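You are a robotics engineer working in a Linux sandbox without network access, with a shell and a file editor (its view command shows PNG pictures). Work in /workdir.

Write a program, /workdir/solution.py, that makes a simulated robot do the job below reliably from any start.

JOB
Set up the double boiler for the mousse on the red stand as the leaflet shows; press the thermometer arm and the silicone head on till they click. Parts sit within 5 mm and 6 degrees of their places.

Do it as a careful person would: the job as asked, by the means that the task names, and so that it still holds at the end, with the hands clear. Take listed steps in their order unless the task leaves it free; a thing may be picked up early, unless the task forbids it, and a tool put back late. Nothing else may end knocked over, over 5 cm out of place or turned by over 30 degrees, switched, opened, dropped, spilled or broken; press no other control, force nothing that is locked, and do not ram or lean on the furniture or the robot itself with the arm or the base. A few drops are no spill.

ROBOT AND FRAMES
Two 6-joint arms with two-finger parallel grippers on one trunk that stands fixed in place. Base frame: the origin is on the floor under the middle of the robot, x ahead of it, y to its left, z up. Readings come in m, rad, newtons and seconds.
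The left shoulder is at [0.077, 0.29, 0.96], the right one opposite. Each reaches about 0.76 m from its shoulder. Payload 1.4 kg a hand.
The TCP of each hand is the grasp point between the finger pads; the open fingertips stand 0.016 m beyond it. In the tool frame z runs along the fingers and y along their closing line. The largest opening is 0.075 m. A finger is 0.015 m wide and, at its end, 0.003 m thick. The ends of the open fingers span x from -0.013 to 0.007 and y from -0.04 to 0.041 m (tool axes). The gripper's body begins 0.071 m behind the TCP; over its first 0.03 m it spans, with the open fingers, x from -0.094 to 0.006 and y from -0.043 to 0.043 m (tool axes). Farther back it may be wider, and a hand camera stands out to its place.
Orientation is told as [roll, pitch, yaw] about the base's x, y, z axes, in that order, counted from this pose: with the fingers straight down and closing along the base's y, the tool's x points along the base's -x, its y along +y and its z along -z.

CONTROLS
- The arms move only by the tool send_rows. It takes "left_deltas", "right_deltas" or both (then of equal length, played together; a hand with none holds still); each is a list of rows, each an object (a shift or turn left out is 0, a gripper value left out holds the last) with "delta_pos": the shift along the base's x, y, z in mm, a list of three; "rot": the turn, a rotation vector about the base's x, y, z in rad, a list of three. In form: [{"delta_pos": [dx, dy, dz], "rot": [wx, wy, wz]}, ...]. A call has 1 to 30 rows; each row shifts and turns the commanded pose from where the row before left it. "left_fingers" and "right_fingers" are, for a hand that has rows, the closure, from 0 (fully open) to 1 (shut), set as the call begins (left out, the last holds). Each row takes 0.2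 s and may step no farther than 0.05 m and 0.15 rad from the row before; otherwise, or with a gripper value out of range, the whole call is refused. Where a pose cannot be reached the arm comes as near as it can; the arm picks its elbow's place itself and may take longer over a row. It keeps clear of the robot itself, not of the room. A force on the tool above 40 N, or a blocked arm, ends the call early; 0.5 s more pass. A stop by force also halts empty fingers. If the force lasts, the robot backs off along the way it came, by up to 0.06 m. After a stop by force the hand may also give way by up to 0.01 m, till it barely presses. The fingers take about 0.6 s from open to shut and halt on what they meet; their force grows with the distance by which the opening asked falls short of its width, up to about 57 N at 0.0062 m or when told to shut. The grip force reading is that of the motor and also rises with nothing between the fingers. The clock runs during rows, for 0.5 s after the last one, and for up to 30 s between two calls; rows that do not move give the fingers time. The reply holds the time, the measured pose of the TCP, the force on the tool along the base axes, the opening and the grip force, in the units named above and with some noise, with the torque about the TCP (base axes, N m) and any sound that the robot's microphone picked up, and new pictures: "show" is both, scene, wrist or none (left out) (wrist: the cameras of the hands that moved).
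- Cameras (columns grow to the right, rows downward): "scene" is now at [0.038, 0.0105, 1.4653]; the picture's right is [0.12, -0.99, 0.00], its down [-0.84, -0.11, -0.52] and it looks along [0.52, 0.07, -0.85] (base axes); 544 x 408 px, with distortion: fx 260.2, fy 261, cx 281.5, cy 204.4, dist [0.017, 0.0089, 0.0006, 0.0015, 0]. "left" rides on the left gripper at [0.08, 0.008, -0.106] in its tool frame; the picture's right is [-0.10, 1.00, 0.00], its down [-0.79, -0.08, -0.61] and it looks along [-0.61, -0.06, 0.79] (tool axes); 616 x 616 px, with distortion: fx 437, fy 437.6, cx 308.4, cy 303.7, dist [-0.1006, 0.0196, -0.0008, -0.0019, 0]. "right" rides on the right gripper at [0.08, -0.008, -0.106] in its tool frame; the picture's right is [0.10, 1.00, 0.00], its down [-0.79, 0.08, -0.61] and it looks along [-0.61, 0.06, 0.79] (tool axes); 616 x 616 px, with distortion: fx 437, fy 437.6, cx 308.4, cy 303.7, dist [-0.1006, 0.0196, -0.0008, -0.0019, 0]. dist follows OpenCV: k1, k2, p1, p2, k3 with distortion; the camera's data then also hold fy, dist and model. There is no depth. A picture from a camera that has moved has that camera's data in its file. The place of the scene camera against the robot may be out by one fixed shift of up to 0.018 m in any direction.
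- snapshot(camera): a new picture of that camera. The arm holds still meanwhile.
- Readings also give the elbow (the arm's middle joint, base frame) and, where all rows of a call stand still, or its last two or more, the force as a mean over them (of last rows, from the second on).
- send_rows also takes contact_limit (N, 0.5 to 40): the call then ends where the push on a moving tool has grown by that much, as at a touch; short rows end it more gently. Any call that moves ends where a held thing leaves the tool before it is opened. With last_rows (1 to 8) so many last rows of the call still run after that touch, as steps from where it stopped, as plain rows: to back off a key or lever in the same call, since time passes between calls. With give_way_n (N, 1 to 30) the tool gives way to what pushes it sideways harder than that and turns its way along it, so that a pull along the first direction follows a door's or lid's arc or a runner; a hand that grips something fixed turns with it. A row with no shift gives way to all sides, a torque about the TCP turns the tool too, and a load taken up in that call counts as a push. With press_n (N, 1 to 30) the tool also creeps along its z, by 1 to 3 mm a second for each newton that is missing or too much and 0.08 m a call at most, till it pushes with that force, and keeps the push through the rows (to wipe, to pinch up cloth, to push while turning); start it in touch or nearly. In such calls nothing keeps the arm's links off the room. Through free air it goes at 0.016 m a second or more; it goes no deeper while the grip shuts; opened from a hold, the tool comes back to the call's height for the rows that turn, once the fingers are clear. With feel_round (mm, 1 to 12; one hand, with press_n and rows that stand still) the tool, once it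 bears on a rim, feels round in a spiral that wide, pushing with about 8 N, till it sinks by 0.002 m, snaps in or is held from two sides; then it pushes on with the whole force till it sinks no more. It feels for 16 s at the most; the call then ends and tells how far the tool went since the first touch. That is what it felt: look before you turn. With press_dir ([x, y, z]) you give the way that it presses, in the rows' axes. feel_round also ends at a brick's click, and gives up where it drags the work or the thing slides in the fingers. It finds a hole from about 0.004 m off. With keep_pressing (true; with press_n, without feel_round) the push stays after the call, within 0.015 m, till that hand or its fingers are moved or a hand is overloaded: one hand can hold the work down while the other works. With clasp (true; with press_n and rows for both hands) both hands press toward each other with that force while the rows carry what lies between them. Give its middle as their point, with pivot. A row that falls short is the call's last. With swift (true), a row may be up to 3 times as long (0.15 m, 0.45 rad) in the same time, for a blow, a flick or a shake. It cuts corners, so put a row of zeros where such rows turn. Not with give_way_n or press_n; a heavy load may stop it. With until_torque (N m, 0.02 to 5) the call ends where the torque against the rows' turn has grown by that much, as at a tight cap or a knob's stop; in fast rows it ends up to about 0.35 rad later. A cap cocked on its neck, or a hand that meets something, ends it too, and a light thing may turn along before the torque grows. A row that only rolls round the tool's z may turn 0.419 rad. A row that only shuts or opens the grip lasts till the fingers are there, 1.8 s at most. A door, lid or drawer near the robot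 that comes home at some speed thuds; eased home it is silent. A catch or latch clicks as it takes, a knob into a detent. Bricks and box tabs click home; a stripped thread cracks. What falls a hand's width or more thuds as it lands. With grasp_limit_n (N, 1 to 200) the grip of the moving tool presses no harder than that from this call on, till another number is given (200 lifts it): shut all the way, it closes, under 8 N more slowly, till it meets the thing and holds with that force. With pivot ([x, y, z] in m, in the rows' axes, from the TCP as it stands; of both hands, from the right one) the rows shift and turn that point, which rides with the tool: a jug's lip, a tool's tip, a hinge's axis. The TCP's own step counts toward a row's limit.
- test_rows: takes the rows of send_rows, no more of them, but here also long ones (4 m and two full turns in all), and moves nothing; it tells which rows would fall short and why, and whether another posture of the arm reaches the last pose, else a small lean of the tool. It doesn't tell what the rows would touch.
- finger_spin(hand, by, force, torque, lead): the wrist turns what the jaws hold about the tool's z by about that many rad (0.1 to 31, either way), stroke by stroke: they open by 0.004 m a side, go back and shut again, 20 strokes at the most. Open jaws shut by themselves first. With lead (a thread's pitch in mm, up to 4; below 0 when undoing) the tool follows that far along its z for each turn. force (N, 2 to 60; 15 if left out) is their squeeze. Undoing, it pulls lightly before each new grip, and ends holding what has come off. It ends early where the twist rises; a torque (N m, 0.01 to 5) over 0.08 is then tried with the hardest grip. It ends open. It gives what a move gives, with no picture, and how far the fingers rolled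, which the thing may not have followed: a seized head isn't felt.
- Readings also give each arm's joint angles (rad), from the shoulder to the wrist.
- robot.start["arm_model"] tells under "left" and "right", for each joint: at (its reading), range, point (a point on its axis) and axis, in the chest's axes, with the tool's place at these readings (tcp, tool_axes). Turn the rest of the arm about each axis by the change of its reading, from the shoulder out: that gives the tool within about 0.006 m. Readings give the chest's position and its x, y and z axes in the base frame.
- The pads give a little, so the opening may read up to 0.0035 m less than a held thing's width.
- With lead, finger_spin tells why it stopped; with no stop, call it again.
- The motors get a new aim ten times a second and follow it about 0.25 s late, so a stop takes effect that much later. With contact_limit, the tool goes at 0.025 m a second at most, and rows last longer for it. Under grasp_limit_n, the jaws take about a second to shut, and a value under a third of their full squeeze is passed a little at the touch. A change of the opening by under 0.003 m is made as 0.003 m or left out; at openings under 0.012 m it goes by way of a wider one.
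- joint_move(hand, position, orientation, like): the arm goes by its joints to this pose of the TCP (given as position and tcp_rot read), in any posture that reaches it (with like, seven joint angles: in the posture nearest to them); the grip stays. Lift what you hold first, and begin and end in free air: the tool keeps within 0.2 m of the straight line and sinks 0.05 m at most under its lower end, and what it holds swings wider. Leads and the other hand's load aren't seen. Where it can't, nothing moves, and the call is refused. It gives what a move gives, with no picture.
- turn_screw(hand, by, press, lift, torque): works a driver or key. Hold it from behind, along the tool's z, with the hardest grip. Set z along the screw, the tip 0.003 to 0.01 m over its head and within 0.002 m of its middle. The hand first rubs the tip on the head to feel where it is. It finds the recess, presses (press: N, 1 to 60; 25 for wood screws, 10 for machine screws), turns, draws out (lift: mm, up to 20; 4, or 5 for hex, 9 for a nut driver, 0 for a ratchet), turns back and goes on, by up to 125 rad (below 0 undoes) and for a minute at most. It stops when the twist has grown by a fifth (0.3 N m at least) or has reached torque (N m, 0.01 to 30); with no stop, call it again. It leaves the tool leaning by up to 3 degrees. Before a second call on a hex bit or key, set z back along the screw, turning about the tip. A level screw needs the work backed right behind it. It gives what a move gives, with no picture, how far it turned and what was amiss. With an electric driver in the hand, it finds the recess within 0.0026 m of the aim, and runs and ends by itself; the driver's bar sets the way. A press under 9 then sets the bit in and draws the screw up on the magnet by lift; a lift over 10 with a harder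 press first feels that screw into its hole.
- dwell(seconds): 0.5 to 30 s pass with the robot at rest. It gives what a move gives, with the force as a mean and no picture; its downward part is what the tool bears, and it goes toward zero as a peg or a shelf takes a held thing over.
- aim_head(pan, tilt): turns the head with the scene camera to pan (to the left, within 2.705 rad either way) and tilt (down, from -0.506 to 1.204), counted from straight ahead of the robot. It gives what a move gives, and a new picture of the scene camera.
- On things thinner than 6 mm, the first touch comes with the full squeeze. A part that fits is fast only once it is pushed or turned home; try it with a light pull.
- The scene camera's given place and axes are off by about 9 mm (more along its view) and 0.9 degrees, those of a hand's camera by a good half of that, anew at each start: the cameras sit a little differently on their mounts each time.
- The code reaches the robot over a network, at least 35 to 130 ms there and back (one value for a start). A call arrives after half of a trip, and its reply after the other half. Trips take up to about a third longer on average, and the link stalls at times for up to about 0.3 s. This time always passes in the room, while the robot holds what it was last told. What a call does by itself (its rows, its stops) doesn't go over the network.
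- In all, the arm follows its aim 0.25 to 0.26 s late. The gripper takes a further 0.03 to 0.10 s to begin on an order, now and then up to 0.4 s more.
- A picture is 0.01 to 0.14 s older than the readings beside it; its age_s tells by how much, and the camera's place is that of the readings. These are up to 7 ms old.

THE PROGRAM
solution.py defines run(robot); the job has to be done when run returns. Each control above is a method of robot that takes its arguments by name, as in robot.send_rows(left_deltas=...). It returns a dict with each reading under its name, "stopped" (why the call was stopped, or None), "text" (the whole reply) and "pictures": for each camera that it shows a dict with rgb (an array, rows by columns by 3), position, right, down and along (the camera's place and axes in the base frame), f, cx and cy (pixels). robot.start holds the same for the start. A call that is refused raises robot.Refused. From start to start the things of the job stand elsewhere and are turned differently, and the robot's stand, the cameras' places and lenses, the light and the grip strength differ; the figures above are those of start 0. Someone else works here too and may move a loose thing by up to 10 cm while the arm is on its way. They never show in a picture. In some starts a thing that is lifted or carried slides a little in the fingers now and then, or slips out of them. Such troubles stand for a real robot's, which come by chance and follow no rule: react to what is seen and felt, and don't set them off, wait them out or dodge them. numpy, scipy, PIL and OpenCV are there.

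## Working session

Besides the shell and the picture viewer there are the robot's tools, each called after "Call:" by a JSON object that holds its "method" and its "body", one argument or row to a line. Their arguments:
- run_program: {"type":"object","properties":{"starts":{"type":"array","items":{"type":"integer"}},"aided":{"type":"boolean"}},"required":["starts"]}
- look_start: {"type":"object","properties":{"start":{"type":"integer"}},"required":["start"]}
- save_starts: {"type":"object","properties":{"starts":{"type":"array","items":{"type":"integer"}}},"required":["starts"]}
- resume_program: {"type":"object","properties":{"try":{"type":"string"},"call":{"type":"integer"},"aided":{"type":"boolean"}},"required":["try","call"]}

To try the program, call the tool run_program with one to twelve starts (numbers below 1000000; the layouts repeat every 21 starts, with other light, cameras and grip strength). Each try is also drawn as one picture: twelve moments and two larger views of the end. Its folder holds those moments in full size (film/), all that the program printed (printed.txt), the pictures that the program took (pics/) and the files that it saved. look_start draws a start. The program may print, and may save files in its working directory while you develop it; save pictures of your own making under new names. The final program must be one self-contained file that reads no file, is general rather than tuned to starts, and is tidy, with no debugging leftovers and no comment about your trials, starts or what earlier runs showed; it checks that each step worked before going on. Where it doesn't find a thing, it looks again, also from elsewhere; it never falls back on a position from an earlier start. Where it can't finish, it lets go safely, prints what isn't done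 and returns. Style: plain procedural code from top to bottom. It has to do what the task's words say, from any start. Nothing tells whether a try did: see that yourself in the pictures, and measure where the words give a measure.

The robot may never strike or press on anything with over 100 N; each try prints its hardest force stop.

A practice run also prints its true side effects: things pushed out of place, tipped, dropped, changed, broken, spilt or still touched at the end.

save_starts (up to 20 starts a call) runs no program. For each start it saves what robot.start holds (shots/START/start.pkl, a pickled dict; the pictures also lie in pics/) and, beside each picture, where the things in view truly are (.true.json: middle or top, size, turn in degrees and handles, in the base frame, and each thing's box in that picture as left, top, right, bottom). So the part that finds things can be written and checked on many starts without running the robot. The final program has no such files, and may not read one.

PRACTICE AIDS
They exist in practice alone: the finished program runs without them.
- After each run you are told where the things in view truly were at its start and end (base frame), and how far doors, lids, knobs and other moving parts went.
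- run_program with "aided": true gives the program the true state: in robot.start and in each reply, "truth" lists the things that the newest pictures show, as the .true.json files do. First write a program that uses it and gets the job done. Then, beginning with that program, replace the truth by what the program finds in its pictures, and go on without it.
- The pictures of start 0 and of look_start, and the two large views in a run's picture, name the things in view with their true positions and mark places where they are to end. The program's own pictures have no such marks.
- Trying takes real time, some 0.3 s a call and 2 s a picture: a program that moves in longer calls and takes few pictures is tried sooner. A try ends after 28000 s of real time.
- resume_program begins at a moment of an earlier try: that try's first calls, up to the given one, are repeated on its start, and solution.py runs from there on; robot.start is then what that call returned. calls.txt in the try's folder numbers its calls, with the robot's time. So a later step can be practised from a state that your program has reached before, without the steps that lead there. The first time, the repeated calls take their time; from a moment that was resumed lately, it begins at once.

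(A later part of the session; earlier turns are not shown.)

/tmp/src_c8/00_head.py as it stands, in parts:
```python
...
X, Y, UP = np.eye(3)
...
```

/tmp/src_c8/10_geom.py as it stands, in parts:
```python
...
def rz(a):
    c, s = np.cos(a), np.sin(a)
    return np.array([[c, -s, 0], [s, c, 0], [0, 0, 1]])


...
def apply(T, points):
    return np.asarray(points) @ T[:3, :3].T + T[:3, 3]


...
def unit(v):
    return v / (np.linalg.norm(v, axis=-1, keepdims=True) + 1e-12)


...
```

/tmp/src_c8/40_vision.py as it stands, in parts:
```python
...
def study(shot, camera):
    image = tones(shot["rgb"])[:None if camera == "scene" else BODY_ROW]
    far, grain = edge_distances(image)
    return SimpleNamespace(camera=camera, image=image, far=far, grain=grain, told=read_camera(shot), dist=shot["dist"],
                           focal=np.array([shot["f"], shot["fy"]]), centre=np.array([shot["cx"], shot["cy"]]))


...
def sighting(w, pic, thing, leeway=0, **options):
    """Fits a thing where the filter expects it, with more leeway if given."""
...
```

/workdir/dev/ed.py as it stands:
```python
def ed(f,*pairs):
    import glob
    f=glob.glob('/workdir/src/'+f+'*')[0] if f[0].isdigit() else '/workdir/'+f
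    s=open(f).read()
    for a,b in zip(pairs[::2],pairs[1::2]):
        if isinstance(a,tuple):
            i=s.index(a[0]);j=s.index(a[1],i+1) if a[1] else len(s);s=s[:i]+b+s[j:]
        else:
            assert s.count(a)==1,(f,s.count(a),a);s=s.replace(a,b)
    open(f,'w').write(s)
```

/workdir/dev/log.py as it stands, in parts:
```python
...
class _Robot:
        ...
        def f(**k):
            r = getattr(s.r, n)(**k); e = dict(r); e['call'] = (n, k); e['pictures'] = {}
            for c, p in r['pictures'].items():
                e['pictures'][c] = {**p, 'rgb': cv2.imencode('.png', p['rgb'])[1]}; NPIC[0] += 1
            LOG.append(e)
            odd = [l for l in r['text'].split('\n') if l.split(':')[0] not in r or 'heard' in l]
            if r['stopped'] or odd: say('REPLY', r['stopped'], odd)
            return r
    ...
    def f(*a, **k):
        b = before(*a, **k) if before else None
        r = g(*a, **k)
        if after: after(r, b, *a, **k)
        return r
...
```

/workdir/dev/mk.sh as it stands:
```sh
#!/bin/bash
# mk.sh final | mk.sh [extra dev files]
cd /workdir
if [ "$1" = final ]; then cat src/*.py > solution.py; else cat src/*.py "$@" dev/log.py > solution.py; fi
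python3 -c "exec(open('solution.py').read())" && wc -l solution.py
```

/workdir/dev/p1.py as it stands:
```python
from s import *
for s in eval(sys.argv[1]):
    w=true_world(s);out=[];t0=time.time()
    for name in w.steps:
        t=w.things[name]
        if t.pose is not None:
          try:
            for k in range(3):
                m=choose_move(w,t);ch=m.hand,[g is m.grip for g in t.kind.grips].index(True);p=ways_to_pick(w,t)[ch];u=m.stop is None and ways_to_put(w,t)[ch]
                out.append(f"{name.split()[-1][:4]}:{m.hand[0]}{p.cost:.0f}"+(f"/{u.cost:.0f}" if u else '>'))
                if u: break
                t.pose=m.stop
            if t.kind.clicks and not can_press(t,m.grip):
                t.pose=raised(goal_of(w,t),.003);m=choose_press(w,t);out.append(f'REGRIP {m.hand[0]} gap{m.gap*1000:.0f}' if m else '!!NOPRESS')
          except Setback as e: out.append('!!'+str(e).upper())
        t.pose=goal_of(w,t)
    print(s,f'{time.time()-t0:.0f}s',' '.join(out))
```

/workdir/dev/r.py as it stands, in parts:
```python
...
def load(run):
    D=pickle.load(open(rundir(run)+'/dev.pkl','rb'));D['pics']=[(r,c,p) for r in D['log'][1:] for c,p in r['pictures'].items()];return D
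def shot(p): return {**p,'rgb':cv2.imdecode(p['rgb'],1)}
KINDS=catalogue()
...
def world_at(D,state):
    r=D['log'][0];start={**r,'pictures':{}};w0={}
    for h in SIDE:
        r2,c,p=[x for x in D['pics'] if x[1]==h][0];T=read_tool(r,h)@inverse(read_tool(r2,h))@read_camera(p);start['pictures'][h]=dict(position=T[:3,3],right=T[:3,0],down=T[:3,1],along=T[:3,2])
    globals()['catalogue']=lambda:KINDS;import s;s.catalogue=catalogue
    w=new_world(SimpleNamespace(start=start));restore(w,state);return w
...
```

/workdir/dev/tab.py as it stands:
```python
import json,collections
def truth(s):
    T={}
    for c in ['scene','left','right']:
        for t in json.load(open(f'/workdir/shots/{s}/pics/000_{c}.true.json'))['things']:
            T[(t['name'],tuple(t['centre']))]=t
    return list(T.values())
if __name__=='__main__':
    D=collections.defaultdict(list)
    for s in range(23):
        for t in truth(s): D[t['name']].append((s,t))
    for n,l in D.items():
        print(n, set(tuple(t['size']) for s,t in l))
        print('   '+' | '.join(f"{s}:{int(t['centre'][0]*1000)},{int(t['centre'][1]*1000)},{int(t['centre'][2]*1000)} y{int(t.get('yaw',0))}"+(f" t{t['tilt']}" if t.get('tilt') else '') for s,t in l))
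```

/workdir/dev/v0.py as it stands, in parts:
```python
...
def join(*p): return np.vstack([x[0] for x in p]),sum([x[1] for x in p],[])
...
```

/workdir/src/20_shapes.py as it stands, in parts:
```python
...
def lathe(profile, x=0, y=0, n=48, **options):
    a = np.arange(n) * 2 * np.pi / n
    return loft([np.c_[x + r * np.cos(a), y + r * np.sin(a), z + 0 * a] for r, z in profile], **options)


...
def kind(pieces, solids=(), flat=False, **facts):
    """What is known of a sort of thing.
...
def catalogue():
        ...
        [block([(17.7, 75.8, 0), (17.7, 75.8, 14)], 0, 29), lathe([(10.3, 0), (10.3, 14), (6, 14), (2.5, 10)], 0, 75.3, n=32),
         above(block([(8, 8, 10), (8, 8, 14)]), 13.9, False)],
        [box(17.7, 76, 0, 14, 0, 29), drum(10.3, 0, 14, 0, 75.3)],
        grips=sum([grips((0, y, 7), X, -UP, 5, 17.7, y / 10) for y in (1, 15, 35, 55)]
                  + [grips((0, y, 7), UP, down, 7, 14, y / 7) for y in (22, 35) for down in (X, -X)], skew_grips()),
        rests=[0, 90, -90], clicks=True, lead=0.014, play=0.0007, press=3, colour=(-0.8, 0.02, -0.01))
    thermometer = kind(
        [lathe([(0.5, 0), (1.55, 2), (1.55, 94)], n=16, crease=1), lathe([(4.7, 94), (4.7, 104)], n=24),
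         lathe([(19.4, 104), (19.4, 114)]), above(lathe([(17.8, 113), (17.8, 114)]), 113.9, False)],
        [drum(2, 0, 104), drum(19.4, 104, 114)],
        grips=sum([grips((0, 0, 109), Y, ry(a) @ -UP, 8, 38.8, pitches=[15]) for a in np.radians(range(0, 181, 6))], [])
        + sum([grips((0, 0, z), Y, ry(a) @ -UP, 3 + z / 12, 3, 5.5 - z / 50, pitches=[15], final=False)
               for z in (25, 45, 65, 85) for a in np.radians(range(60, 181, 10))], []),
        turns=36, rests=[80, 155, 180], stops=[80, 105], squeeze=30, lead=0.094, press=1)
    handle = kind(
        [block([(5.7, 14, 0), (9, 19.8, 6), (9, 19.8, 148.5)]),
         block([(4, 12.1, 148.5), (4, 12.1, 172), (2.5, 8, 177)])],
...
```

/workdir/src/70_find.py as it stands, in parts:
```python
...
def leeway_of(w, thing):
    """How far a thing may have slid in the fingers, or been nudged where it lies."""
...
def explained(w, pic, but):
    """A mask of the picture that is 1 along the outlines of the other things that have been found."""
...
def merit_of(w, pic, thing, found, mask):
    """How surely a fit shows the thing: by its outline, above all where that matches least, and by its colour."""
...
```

View /workdir/dev/v.jpg

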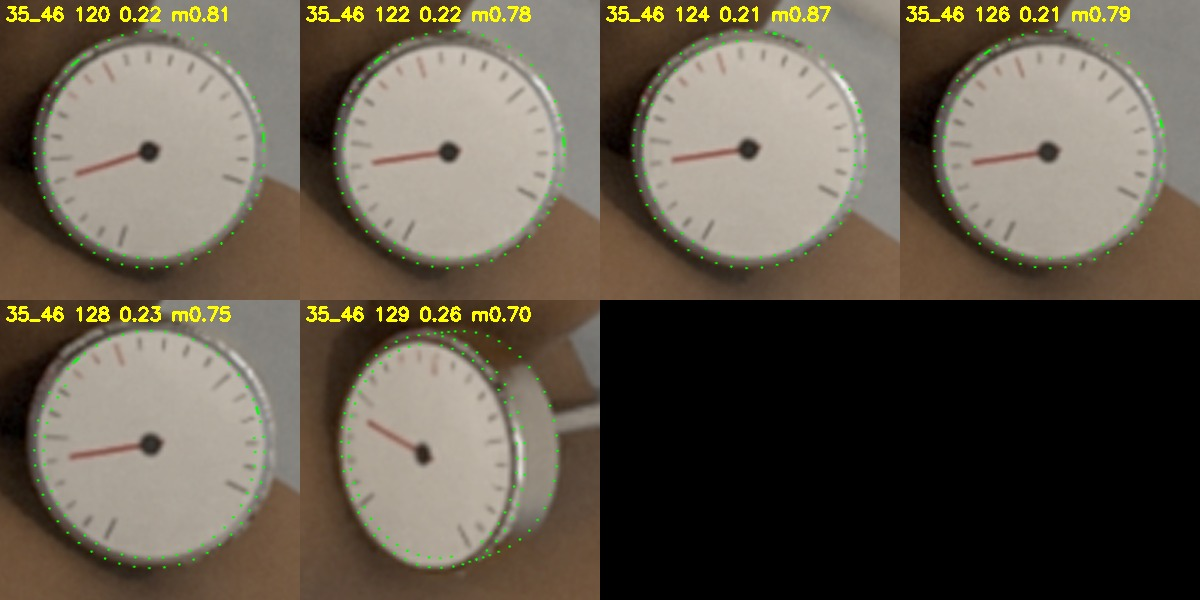

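```bash
cd /workdir/dev; cat > q12.py <<'E'
from r import *
import s as S
D=load(sys.argv[1])
print([ (t['name'],np.round(t['centre'],3),t['tilt']) for t in D['log'][0]['truth'] if 'dial' in t['name']])
K=KINDS['thermometer']
old=kind([lathe([(0.5, 0), (1.55, 2), (1.55, 94)], n=16, crease=1), lathe([(4.7, 94), (4.7, 104)], n=24),lathe([(19.4, 104), (19.4, 114)])])
new_edges=K.edges
for i,(r,c,p) in enumerate(D['pics']):
    ev=[e[3] for e in D['ev'] if e[0]==i and e[1]=='thermometer']
    if 'state' not in r or not ev: continue
    out=[]
    for E in (old.edges,new_edges):
        K.edges=E
        w=world_at(D,r['state']);t=w.things['thermometer']
        if t.pose is None: out.append('none');continue
        pic=study(shot(p),c);f=sighting(w,pic,t,leeway_of(w,t),least=.2)
        if not f: out.append('nof');continue
        cs=-unit(f.T[:3,3]+.11*f.T[:3,2])@f.T[:3,2]
        out.append(f'cs{cs:.2f} d{np.linalg.norm(apply(f.T,[0,0,.11])):.4f} m{f.match:.2f} w{f.weakest:.2f} sh{f.share:.2f} mer{merit_of(w,pic,t,f,explained(w,pic,t)):.2f}')
    print(i,c[0],f'{max(ev):.2f}',' | '.join(out))
E
python3 q12.py 34_61 | head -50
```

```text
[('dial thermometer', array([ 0.59, -0.2 ,  0.81]), 0)]
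9 l 0.63 none | none
10 l 0.69 none | none
11 l 0.73 nof | nof
12 l 0.68 nof | nof
13 r 0.71 nof | nof
14 r 0.91 nof | nof
15 r 0.91 nof | nof
16 r 0.86 cs0.77 d0.2414 m0.85 w0.78 sh0.51 mer0.81 | cs0.75 d0.2387 m0.81 w0.77 sh0.60 mer0.77
98 r 0.88 cs0.03 d0.2168 m0.82 w0.69 sh0.43 mer0.57 | cs0.04 d0.2172 m0.84 w0.72 sh0.50 mer0.57
99 r 0.75 cs-0.04 d0.1632 m0.80 w0.68 sh0.45 mer0.75 | cs-0.04 d0.1644 m0.77 w0.70 sh0.50 mer0.74
100 r 0.76 cs-0.25 d0.1365 m0.75 w0.71 sh0.75 mer0.73 | cs-0.25 d0.1363 m0.71 w0.64 sh0.76 mer0.68
102 r 0.74 cs-0.29 d0.1313 m0.73 w0.71 sh0.76 mer0.72 | cs-0.29 d0.1307 m0.73 w0.70 sh0.77 mer0.72
103 l 0.85 cs0.07 d0.1973 m0.86 w0.83 sh0.68 mer0.48 | cs0.06 d0.1973 m0.84 w0.82 sh0.60 mer0.43
104 r 0.76 cs-0.28 d0.1288 m0.77 w0.71 sh0.76 mer0.75 | cs-0.28 d0.1289 m0.74 w0.67 sh0.79 mer0.71
105 l 0.84 cs0.45 d0.1932 m0.88 w0.86 sh0.75 mer0.71 | cs0.49 d0.1929 m0.83 w0.81 sh0.66 mer0.60
106 r 0.78 cs-0.27 d0.1279 m0.79 w0.71 sh0.76 mer0.76 | cs-0.27 d0.1280 m0.77 w0.68 sh0.77 mer0.73
107 l 0.86 cs0.49 d0.1922 m0.86 w0.82 sh0.74 mer0.67 | cs0.50 d0.1919 m0.86 w0.82 sh0.66 mer0.62
108 r 0.75 cs-0.28 d0.1289 m0.77 w0.71 sh0.78 mer0.74 | cs-0.28 d0.1289 m0.75 w0.68 sh0.76 mer0.72
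109 l 0.86 cs0.48 d0.1934 m0.84 w0.76 sh0.74 mer0.63 | cs0.49 d0.1936 m0.84 w0.82 sh0.67 mer0.63
110 r 0.78 cs-0.28 d0.1289 m0.74 w0.66 sh0.76 mer0.71 | cs-0.27 d0.1287 m0.78 w0.73 sh0.76 mer0.76
111 l 0.86 cs0.50 d0.1943 m0.86 w0.81 sh0.75 mer0.67 | cs0.50 d0.1943 m0.82 w0.79 sh0.67 mer0.61
112 r 0.88 cs0.13 d0.1288 m0.87 w0.75 sh0.44 mer0.81 | cs0.12 d0.1249 m0.89 w0.77 sh0.55 mer0.82
113 l 0.91 cs0.77 d0.2556 m0.91 w0.85 sh0.92 mer0.70 | cs0.76 d0.2565 m0.91 w0.87 sh0.93 mer0.68
144 l 0.93 cs0.56 d0.3573 m0.93 w0.91 sh0.90 mer0.62 | cs0.57 d0.3571 m0.85 w0.81 sh0.92 mer0.57
145 r 0.81 cs0.67 d0.3964 m0.77 w0.67 sh0.82 mer0.45 | cs0.67 d0.3964 m0.71 w0.65 sh0.84 mer0.42
```

```bash
cd /workdir/dev; ls ../runs | grep -E "start(19|40|61)$"; python3 g5.py 34_61 thermometer "range(8,18)" 2>&1 | cut -c1-200; python3 g5.py 26_40 thermometer "range(8,22)" 2>&1 | cut -c1-200
```

```text
016_start19
017_start19
018_start19
020_start19
026_start40
034_start61
15 r 0 true m0.79 w0.74 sh0.58 merit 0.68 [-1.47 -0.29  1.61] spot 0.69/0.81@4 0.32/0.50@107 0.28/0.44@220 0.27/0.46@167
16 r 0 true m0.77 w0.67 sh0.61 merit 0.70 [ 0.86  0.55 -0.31] spot 0.80/0.84@5 0.52/0.62@202 0.44/0.53@142 0.38/0.55@234
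15 r 0 true m0.77 w0.69 sh0.26 merit 0.27 [0.47 0.09 0.47] spot 0.35/0.53@92 0.31/0.43@224 0.25/0.32@177 0.23/0.27@86
16 r 0 true m0.71 w0.67 sh0.58 merit 0.64 [-0.22  0.34  1.7 ] spot 0.64/0.71@3 0.27/0.38@207 0.24/0.53@240 0.23/0.35@170
18 r 0 true m0.75 w0.68 sh0.57 merit 0.60 [0.55 0.12 0.96] spot 0.58/0.74@2 0.45/0.65@276 0.45/0.53@306 0.43/0.45@308
21 s 0 true m0.82 w0.78 sh0.58 merit 0.66 [ 0.33 -0.08  0.5 ] spot 0.77/0.78@526 0.72/0.74@587 0.69/0.71@357 0.68/0.84@1
```

```bash
cd /workdir/dev; cp ../src/20_shapes.py /tmp/20_new.py; sed -i 's/, above(lathe(\[(17.8, 113), (17.8, 114)\]), 113.9, False)\],/],/' ../src/20_shapes.py; diff /tmp/20_new.py ../src/20_shapes.py; python3 g5.py 34_61 thermometer "range(14,18)" 2>&1 | cut -c1-200; python3 g5.py 26_40 thermometer "range(14,22)" 2>&1 | cut -c1-200; cp /tmp/20_new.py ../src/20_shapes.py
```

```text
197c197
<          lathe([(19.4, 104), (19.4, 114)]), above(lathe([(17.8, 113), (17.8, 114)]), 113.9, False)],
---
>          lathe([(19.4, 104), (19.4, 114)])],
15 r 0 true m0.91 w0.87 sh0.49 merit 0.76 [-0.5  -1.41  0.42] spot 0.80/0.93@3 0.36/0.43@170 0.32/0.54@108 0.31/0.46@220
16 r 0 true m0.86 w0.76 sh0.51 merit 0.80 [-0.26 -0.17  0.42] spot 0.81/0.85@2 0.50/0.61@202 0.42/0.52@144 0.38/0.47@89
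15 r 0 true m0.90 w0.83 sh0.24 merit 0.43 [0.68 0.12 0.41] spot 0.37/0.61@75 0.29/0.68@165 0.26/0.28@99 0.20/0.25@176
16 r 0 true m0.84 w0.73 sh0.48 merit 0.72 [ 0.76 -0.42  0.89] spot 0.72/0.84@2 0.28/0.58@240 0.25/0.39@170 0.24/0.31@212
18 r 0 true m0.91 w0.84 sh0.48 merit 0.73 [ 0.36 -0.06  0.67] spot 0.72/0.90@2 0.53/0.70@277 0.48/0.62@304 0.45/0.53@239
21 s 0 true m0.90 w0.78 sh0.37 merit 0.69 [ 0.17 -0.01  0.22] spot 0.67/0.68@527 0.59/0.66@509 0.59/0.64@581 0.58/0.60@411
```

```bash
cd /workdir/dev; cat > /tmp/e1.py <<'E'
from ed import ed
ed('20',
"""    A sample holds its place, its direction, the normals of its two faces, whether it is sharp, and its length.
""","""    A sample holds its place, its direction, the normals of its two faces, from how far it shows inside the
    outline, and its length.
""",
"np.c_[unit(b - a), n1, n2, sharp, length / n][i]]","np.c_[unit(b - a), n1, n2, 9 * sharp, length / n][i]]",
"np.tile(-face[:3, 0], 2), 1, 0.012]","np.tile(-face[:3, 0], 2), 9, 0.012]",
"""lathe([(19.4, 104), (19.4, 114)]), above(lathe([(17.8, 113), (17.8, 114)]), 113.9, False)],""","""lathe([(19.4, 104), (19.4, 114)]), dial_face()],""",
"""def above(piece""",'''def dial_face():
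    """The edge of the thermometer's white face, which stands apart from its rim only from close by."""
    turns = [rz(a) for a in np.arange(48) * np.pi / 24]
    return np.array([np.r_[R @ [0.0178, 0, 0.114], R @ Y, UP, UP, 0.245, 0.004] for R in turns]), []


def above(piece''')
ed('40',"""    keep = outline | ((edges[:, 12] > 0) & (first > 0.12) & (second > 0.12))
""","""    keep = outline | ((np.linalg.norm(eye - edges[:, :3], axis=1) < edges[:, 12]) & (first > 0.12) & (second > 0.12))
""")
E
PYTHONPATH=. python3 /tmp/e1.py; python3 g5.py 34_61 thermometer "range(14,18)" 2>&1 | cut -c1-200; python3 g5.py 26_40 thermometer "range(14,20)" 2>&1 | cut -c1-200; python3 q12.py 35_46 | tail -32 | head -20
```

```text
15 r 0 true m0.91 w0.87 sh0.49 merit 0.76 [-0.5  -1.41  0.42] spot 0.80/0.93@3 0.37/0.55@122 0.34/0.40@150 0.32/0.54@108
16 r 0 true m0.87 w0.83 sh0.57 merit 0.83 [-4.95 -0.9   2.25] spot 0.83/0.87@5 0.51/0.61@202 0.41/0.51@144 0.40/0.55@234
15 r 0 true m0.90 w0.83 sh0.24 merit 0.47 [0.68 0.12 0.41] spot 0.35/0.44@230 0.32/0.53@98 0.25/0.26@99 0.23/0.31@82
16 r 0 true m0.84 w0.73 sh0.48 merit 0.72 [ 0.76 -0.42  0.89] spot 0.73/0.84@2 0.28/0.33@210 0.27/0.58@242 0.24/0.41@170
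18 r 0 true m0.91 w0.84 sh0.48 merit 0.74 [ 0.36 -0.06  0.67] spot 0.72/0.90@2 0.49/0.70@277 0.49/0.63@304 0.47/0.60@309
127 r 0.85 cs0.70 d0.2838 m0.87 w0.84 sh0.96 mer0.83 | cs0.70 d0.2838 m0.87 w0.84 sh0.96 mer0.83
128 r 0.97 cs0.98 d0.2320 m1.00 w0.99 sh0.77 mer0.96 | cs0.99 d0.2214 m0.79 w0.70 sh0.92 mer0.74
129 r 0.86 cs0.81 d0.2666 m0.86 w0.83 sh0.96 mer0.82 | cs0.81 d0.2666 m0.86 w0.83 sh0.96 mer0.82
130 r 0.85 cs1.00 d0.2317 m0.98 w0.94 sh0.79 mer0.89 | cs1.00 d0.2201 m0.79 w0.74 sh0.94 mer0.76
131 r 0.84 cs0.99 d0.1735 m0.85 w0.72 sh1.00 mer0.79 | cs0.99 d0.1665 m0.90 w0.83 sh1.00 mer0.87
132 r 0.88 cs0.99 d0.1507 m0.96 w0.91 sh0.89 mer0.94 | cs0.99 d0.1391 m0.86 w0.84 sh0.97 mer0.85
134 r 0.91 cs0.99 d0.1505 m0.92 w0.82 sh0.89 mer0.87 | cs0.98 d0.1382 m0.94 w0.90 sh0.98 mer0.88
135 l 0.71 cs0.79 d0.1909 m0.71 w0.60 sh1.00 mer0.66 | cs0.76 d0.1877 m0.71 w0.65 sh1.00 mer0.67
136 l 0.80 cs0.91 d0.1541 m0.69 w0.57 sh1.00 mer0.64 | cs0.91 d0.1492 m0.74 w0.73 sh1.00 mer0.73
137 l 0.81 cs0.97 d0.1366 m0.77 w0.72 sh0.86 mer0.69 | cs0.96 d0.1364 m0.78 w0.72 sh0.92 mer0.72
139 r 0.81 cs-0.21 d0.2436 m0.81 w0.80 sh0.92 mer0.81 | cs-0.21 d0.2436 m0.81 w0.80 sh0.92 mer0.81
140 l 0.92 cs0.97 d0.1359 m0.87 w0.77 sh0.87 mer0.61 | cs0.96 d0.1360 m0.91 w0.85 sh0.92 mer0.68
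141 r 0.86 cs-0.10 d0.2198 m0.85 w0.85 sh0.51 mer0.60 | cs-0.10 d0.2198 m0.85 w0.85 sh0.51 mer0.60
142 l 0.89 cs0.97 d0.1358 m0.85 w0.77 sh0.79 mer0.64 | cs0.96 d0.1360 m0.88 w0.83 sh0.91 mer0.68
143 r 0.82 cs-0.09 d0.2209 m0.83 w0.72 sh0.46 mer0.45 | cs-0.09 d0.2209 m0.83 w0.72 sh0.46 mer0.45
144 l 0.90 cs0.95 d0.1358 m0.92 w0.86 sh0.86 mer0.62 | cs0.96 d0.1358 m0.92 w0.89 sh0.91 mer0.65
145 r 0.82 cs-0.10 d0.2234 m0.79 w0.63 sh0.47 mer0.34 | cs-0.10 d0.2234 m0.79 w0.63 sh0.47 mer0.34
146 l 0.90 cs0.95 d0.1357 m0.84 w0.80 sh0.85 mer0.58 | cs0.96 d0.1359 m0.88 w0.85 sh0.89 mer0.61
147 l 0.92 cs0.96 d0.1358 m0.92 w0.88 sh0.80 mer0.73 | cs0.96 d0.1359 m0.92 w0.90 sh0.86 mer0.74
149 r 0.80 cs-0.05 d0.2179 m0.78 w0.78 sh0.84 mer0.49 | cs-0.05 d0.2179 m0.78 w0.78 sh0.84 mer0.49
```

```bash
cd /workdir/dev; timeout 500 python3 p1.py "[18,4,14]" 2>&1 | cut -c1-260 | tail -12; ./mk.sh
```

```text
18 12s pot:l1/1 bowl:l0/1 1:l1/1 2:l2> 2:l1/2 3:l1/2 cup:r1/1 arm:r6> arm:l1/3 ther:l4> ther:r1/0 hand:r2/1 head:r2/1 spat:r0/2
4 6s pot:l1/0 bowl:l0/1 1:l1/1 2:l2/2 3:l2/2 cup:r1/1 arm:r2/3 ther:r3/1 hand:r3/5 head:r2/1 spat:r1> spat:l1/1
14 4s pot:l1/0 bowl:l0/1 1:l1/1 2:l2/2 3:l1/2 cup:l1/1 arm:l2/3 ther:r4/2 hand:r2/1 head:r2/0 spat:r1/1
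2223 solution.py
```

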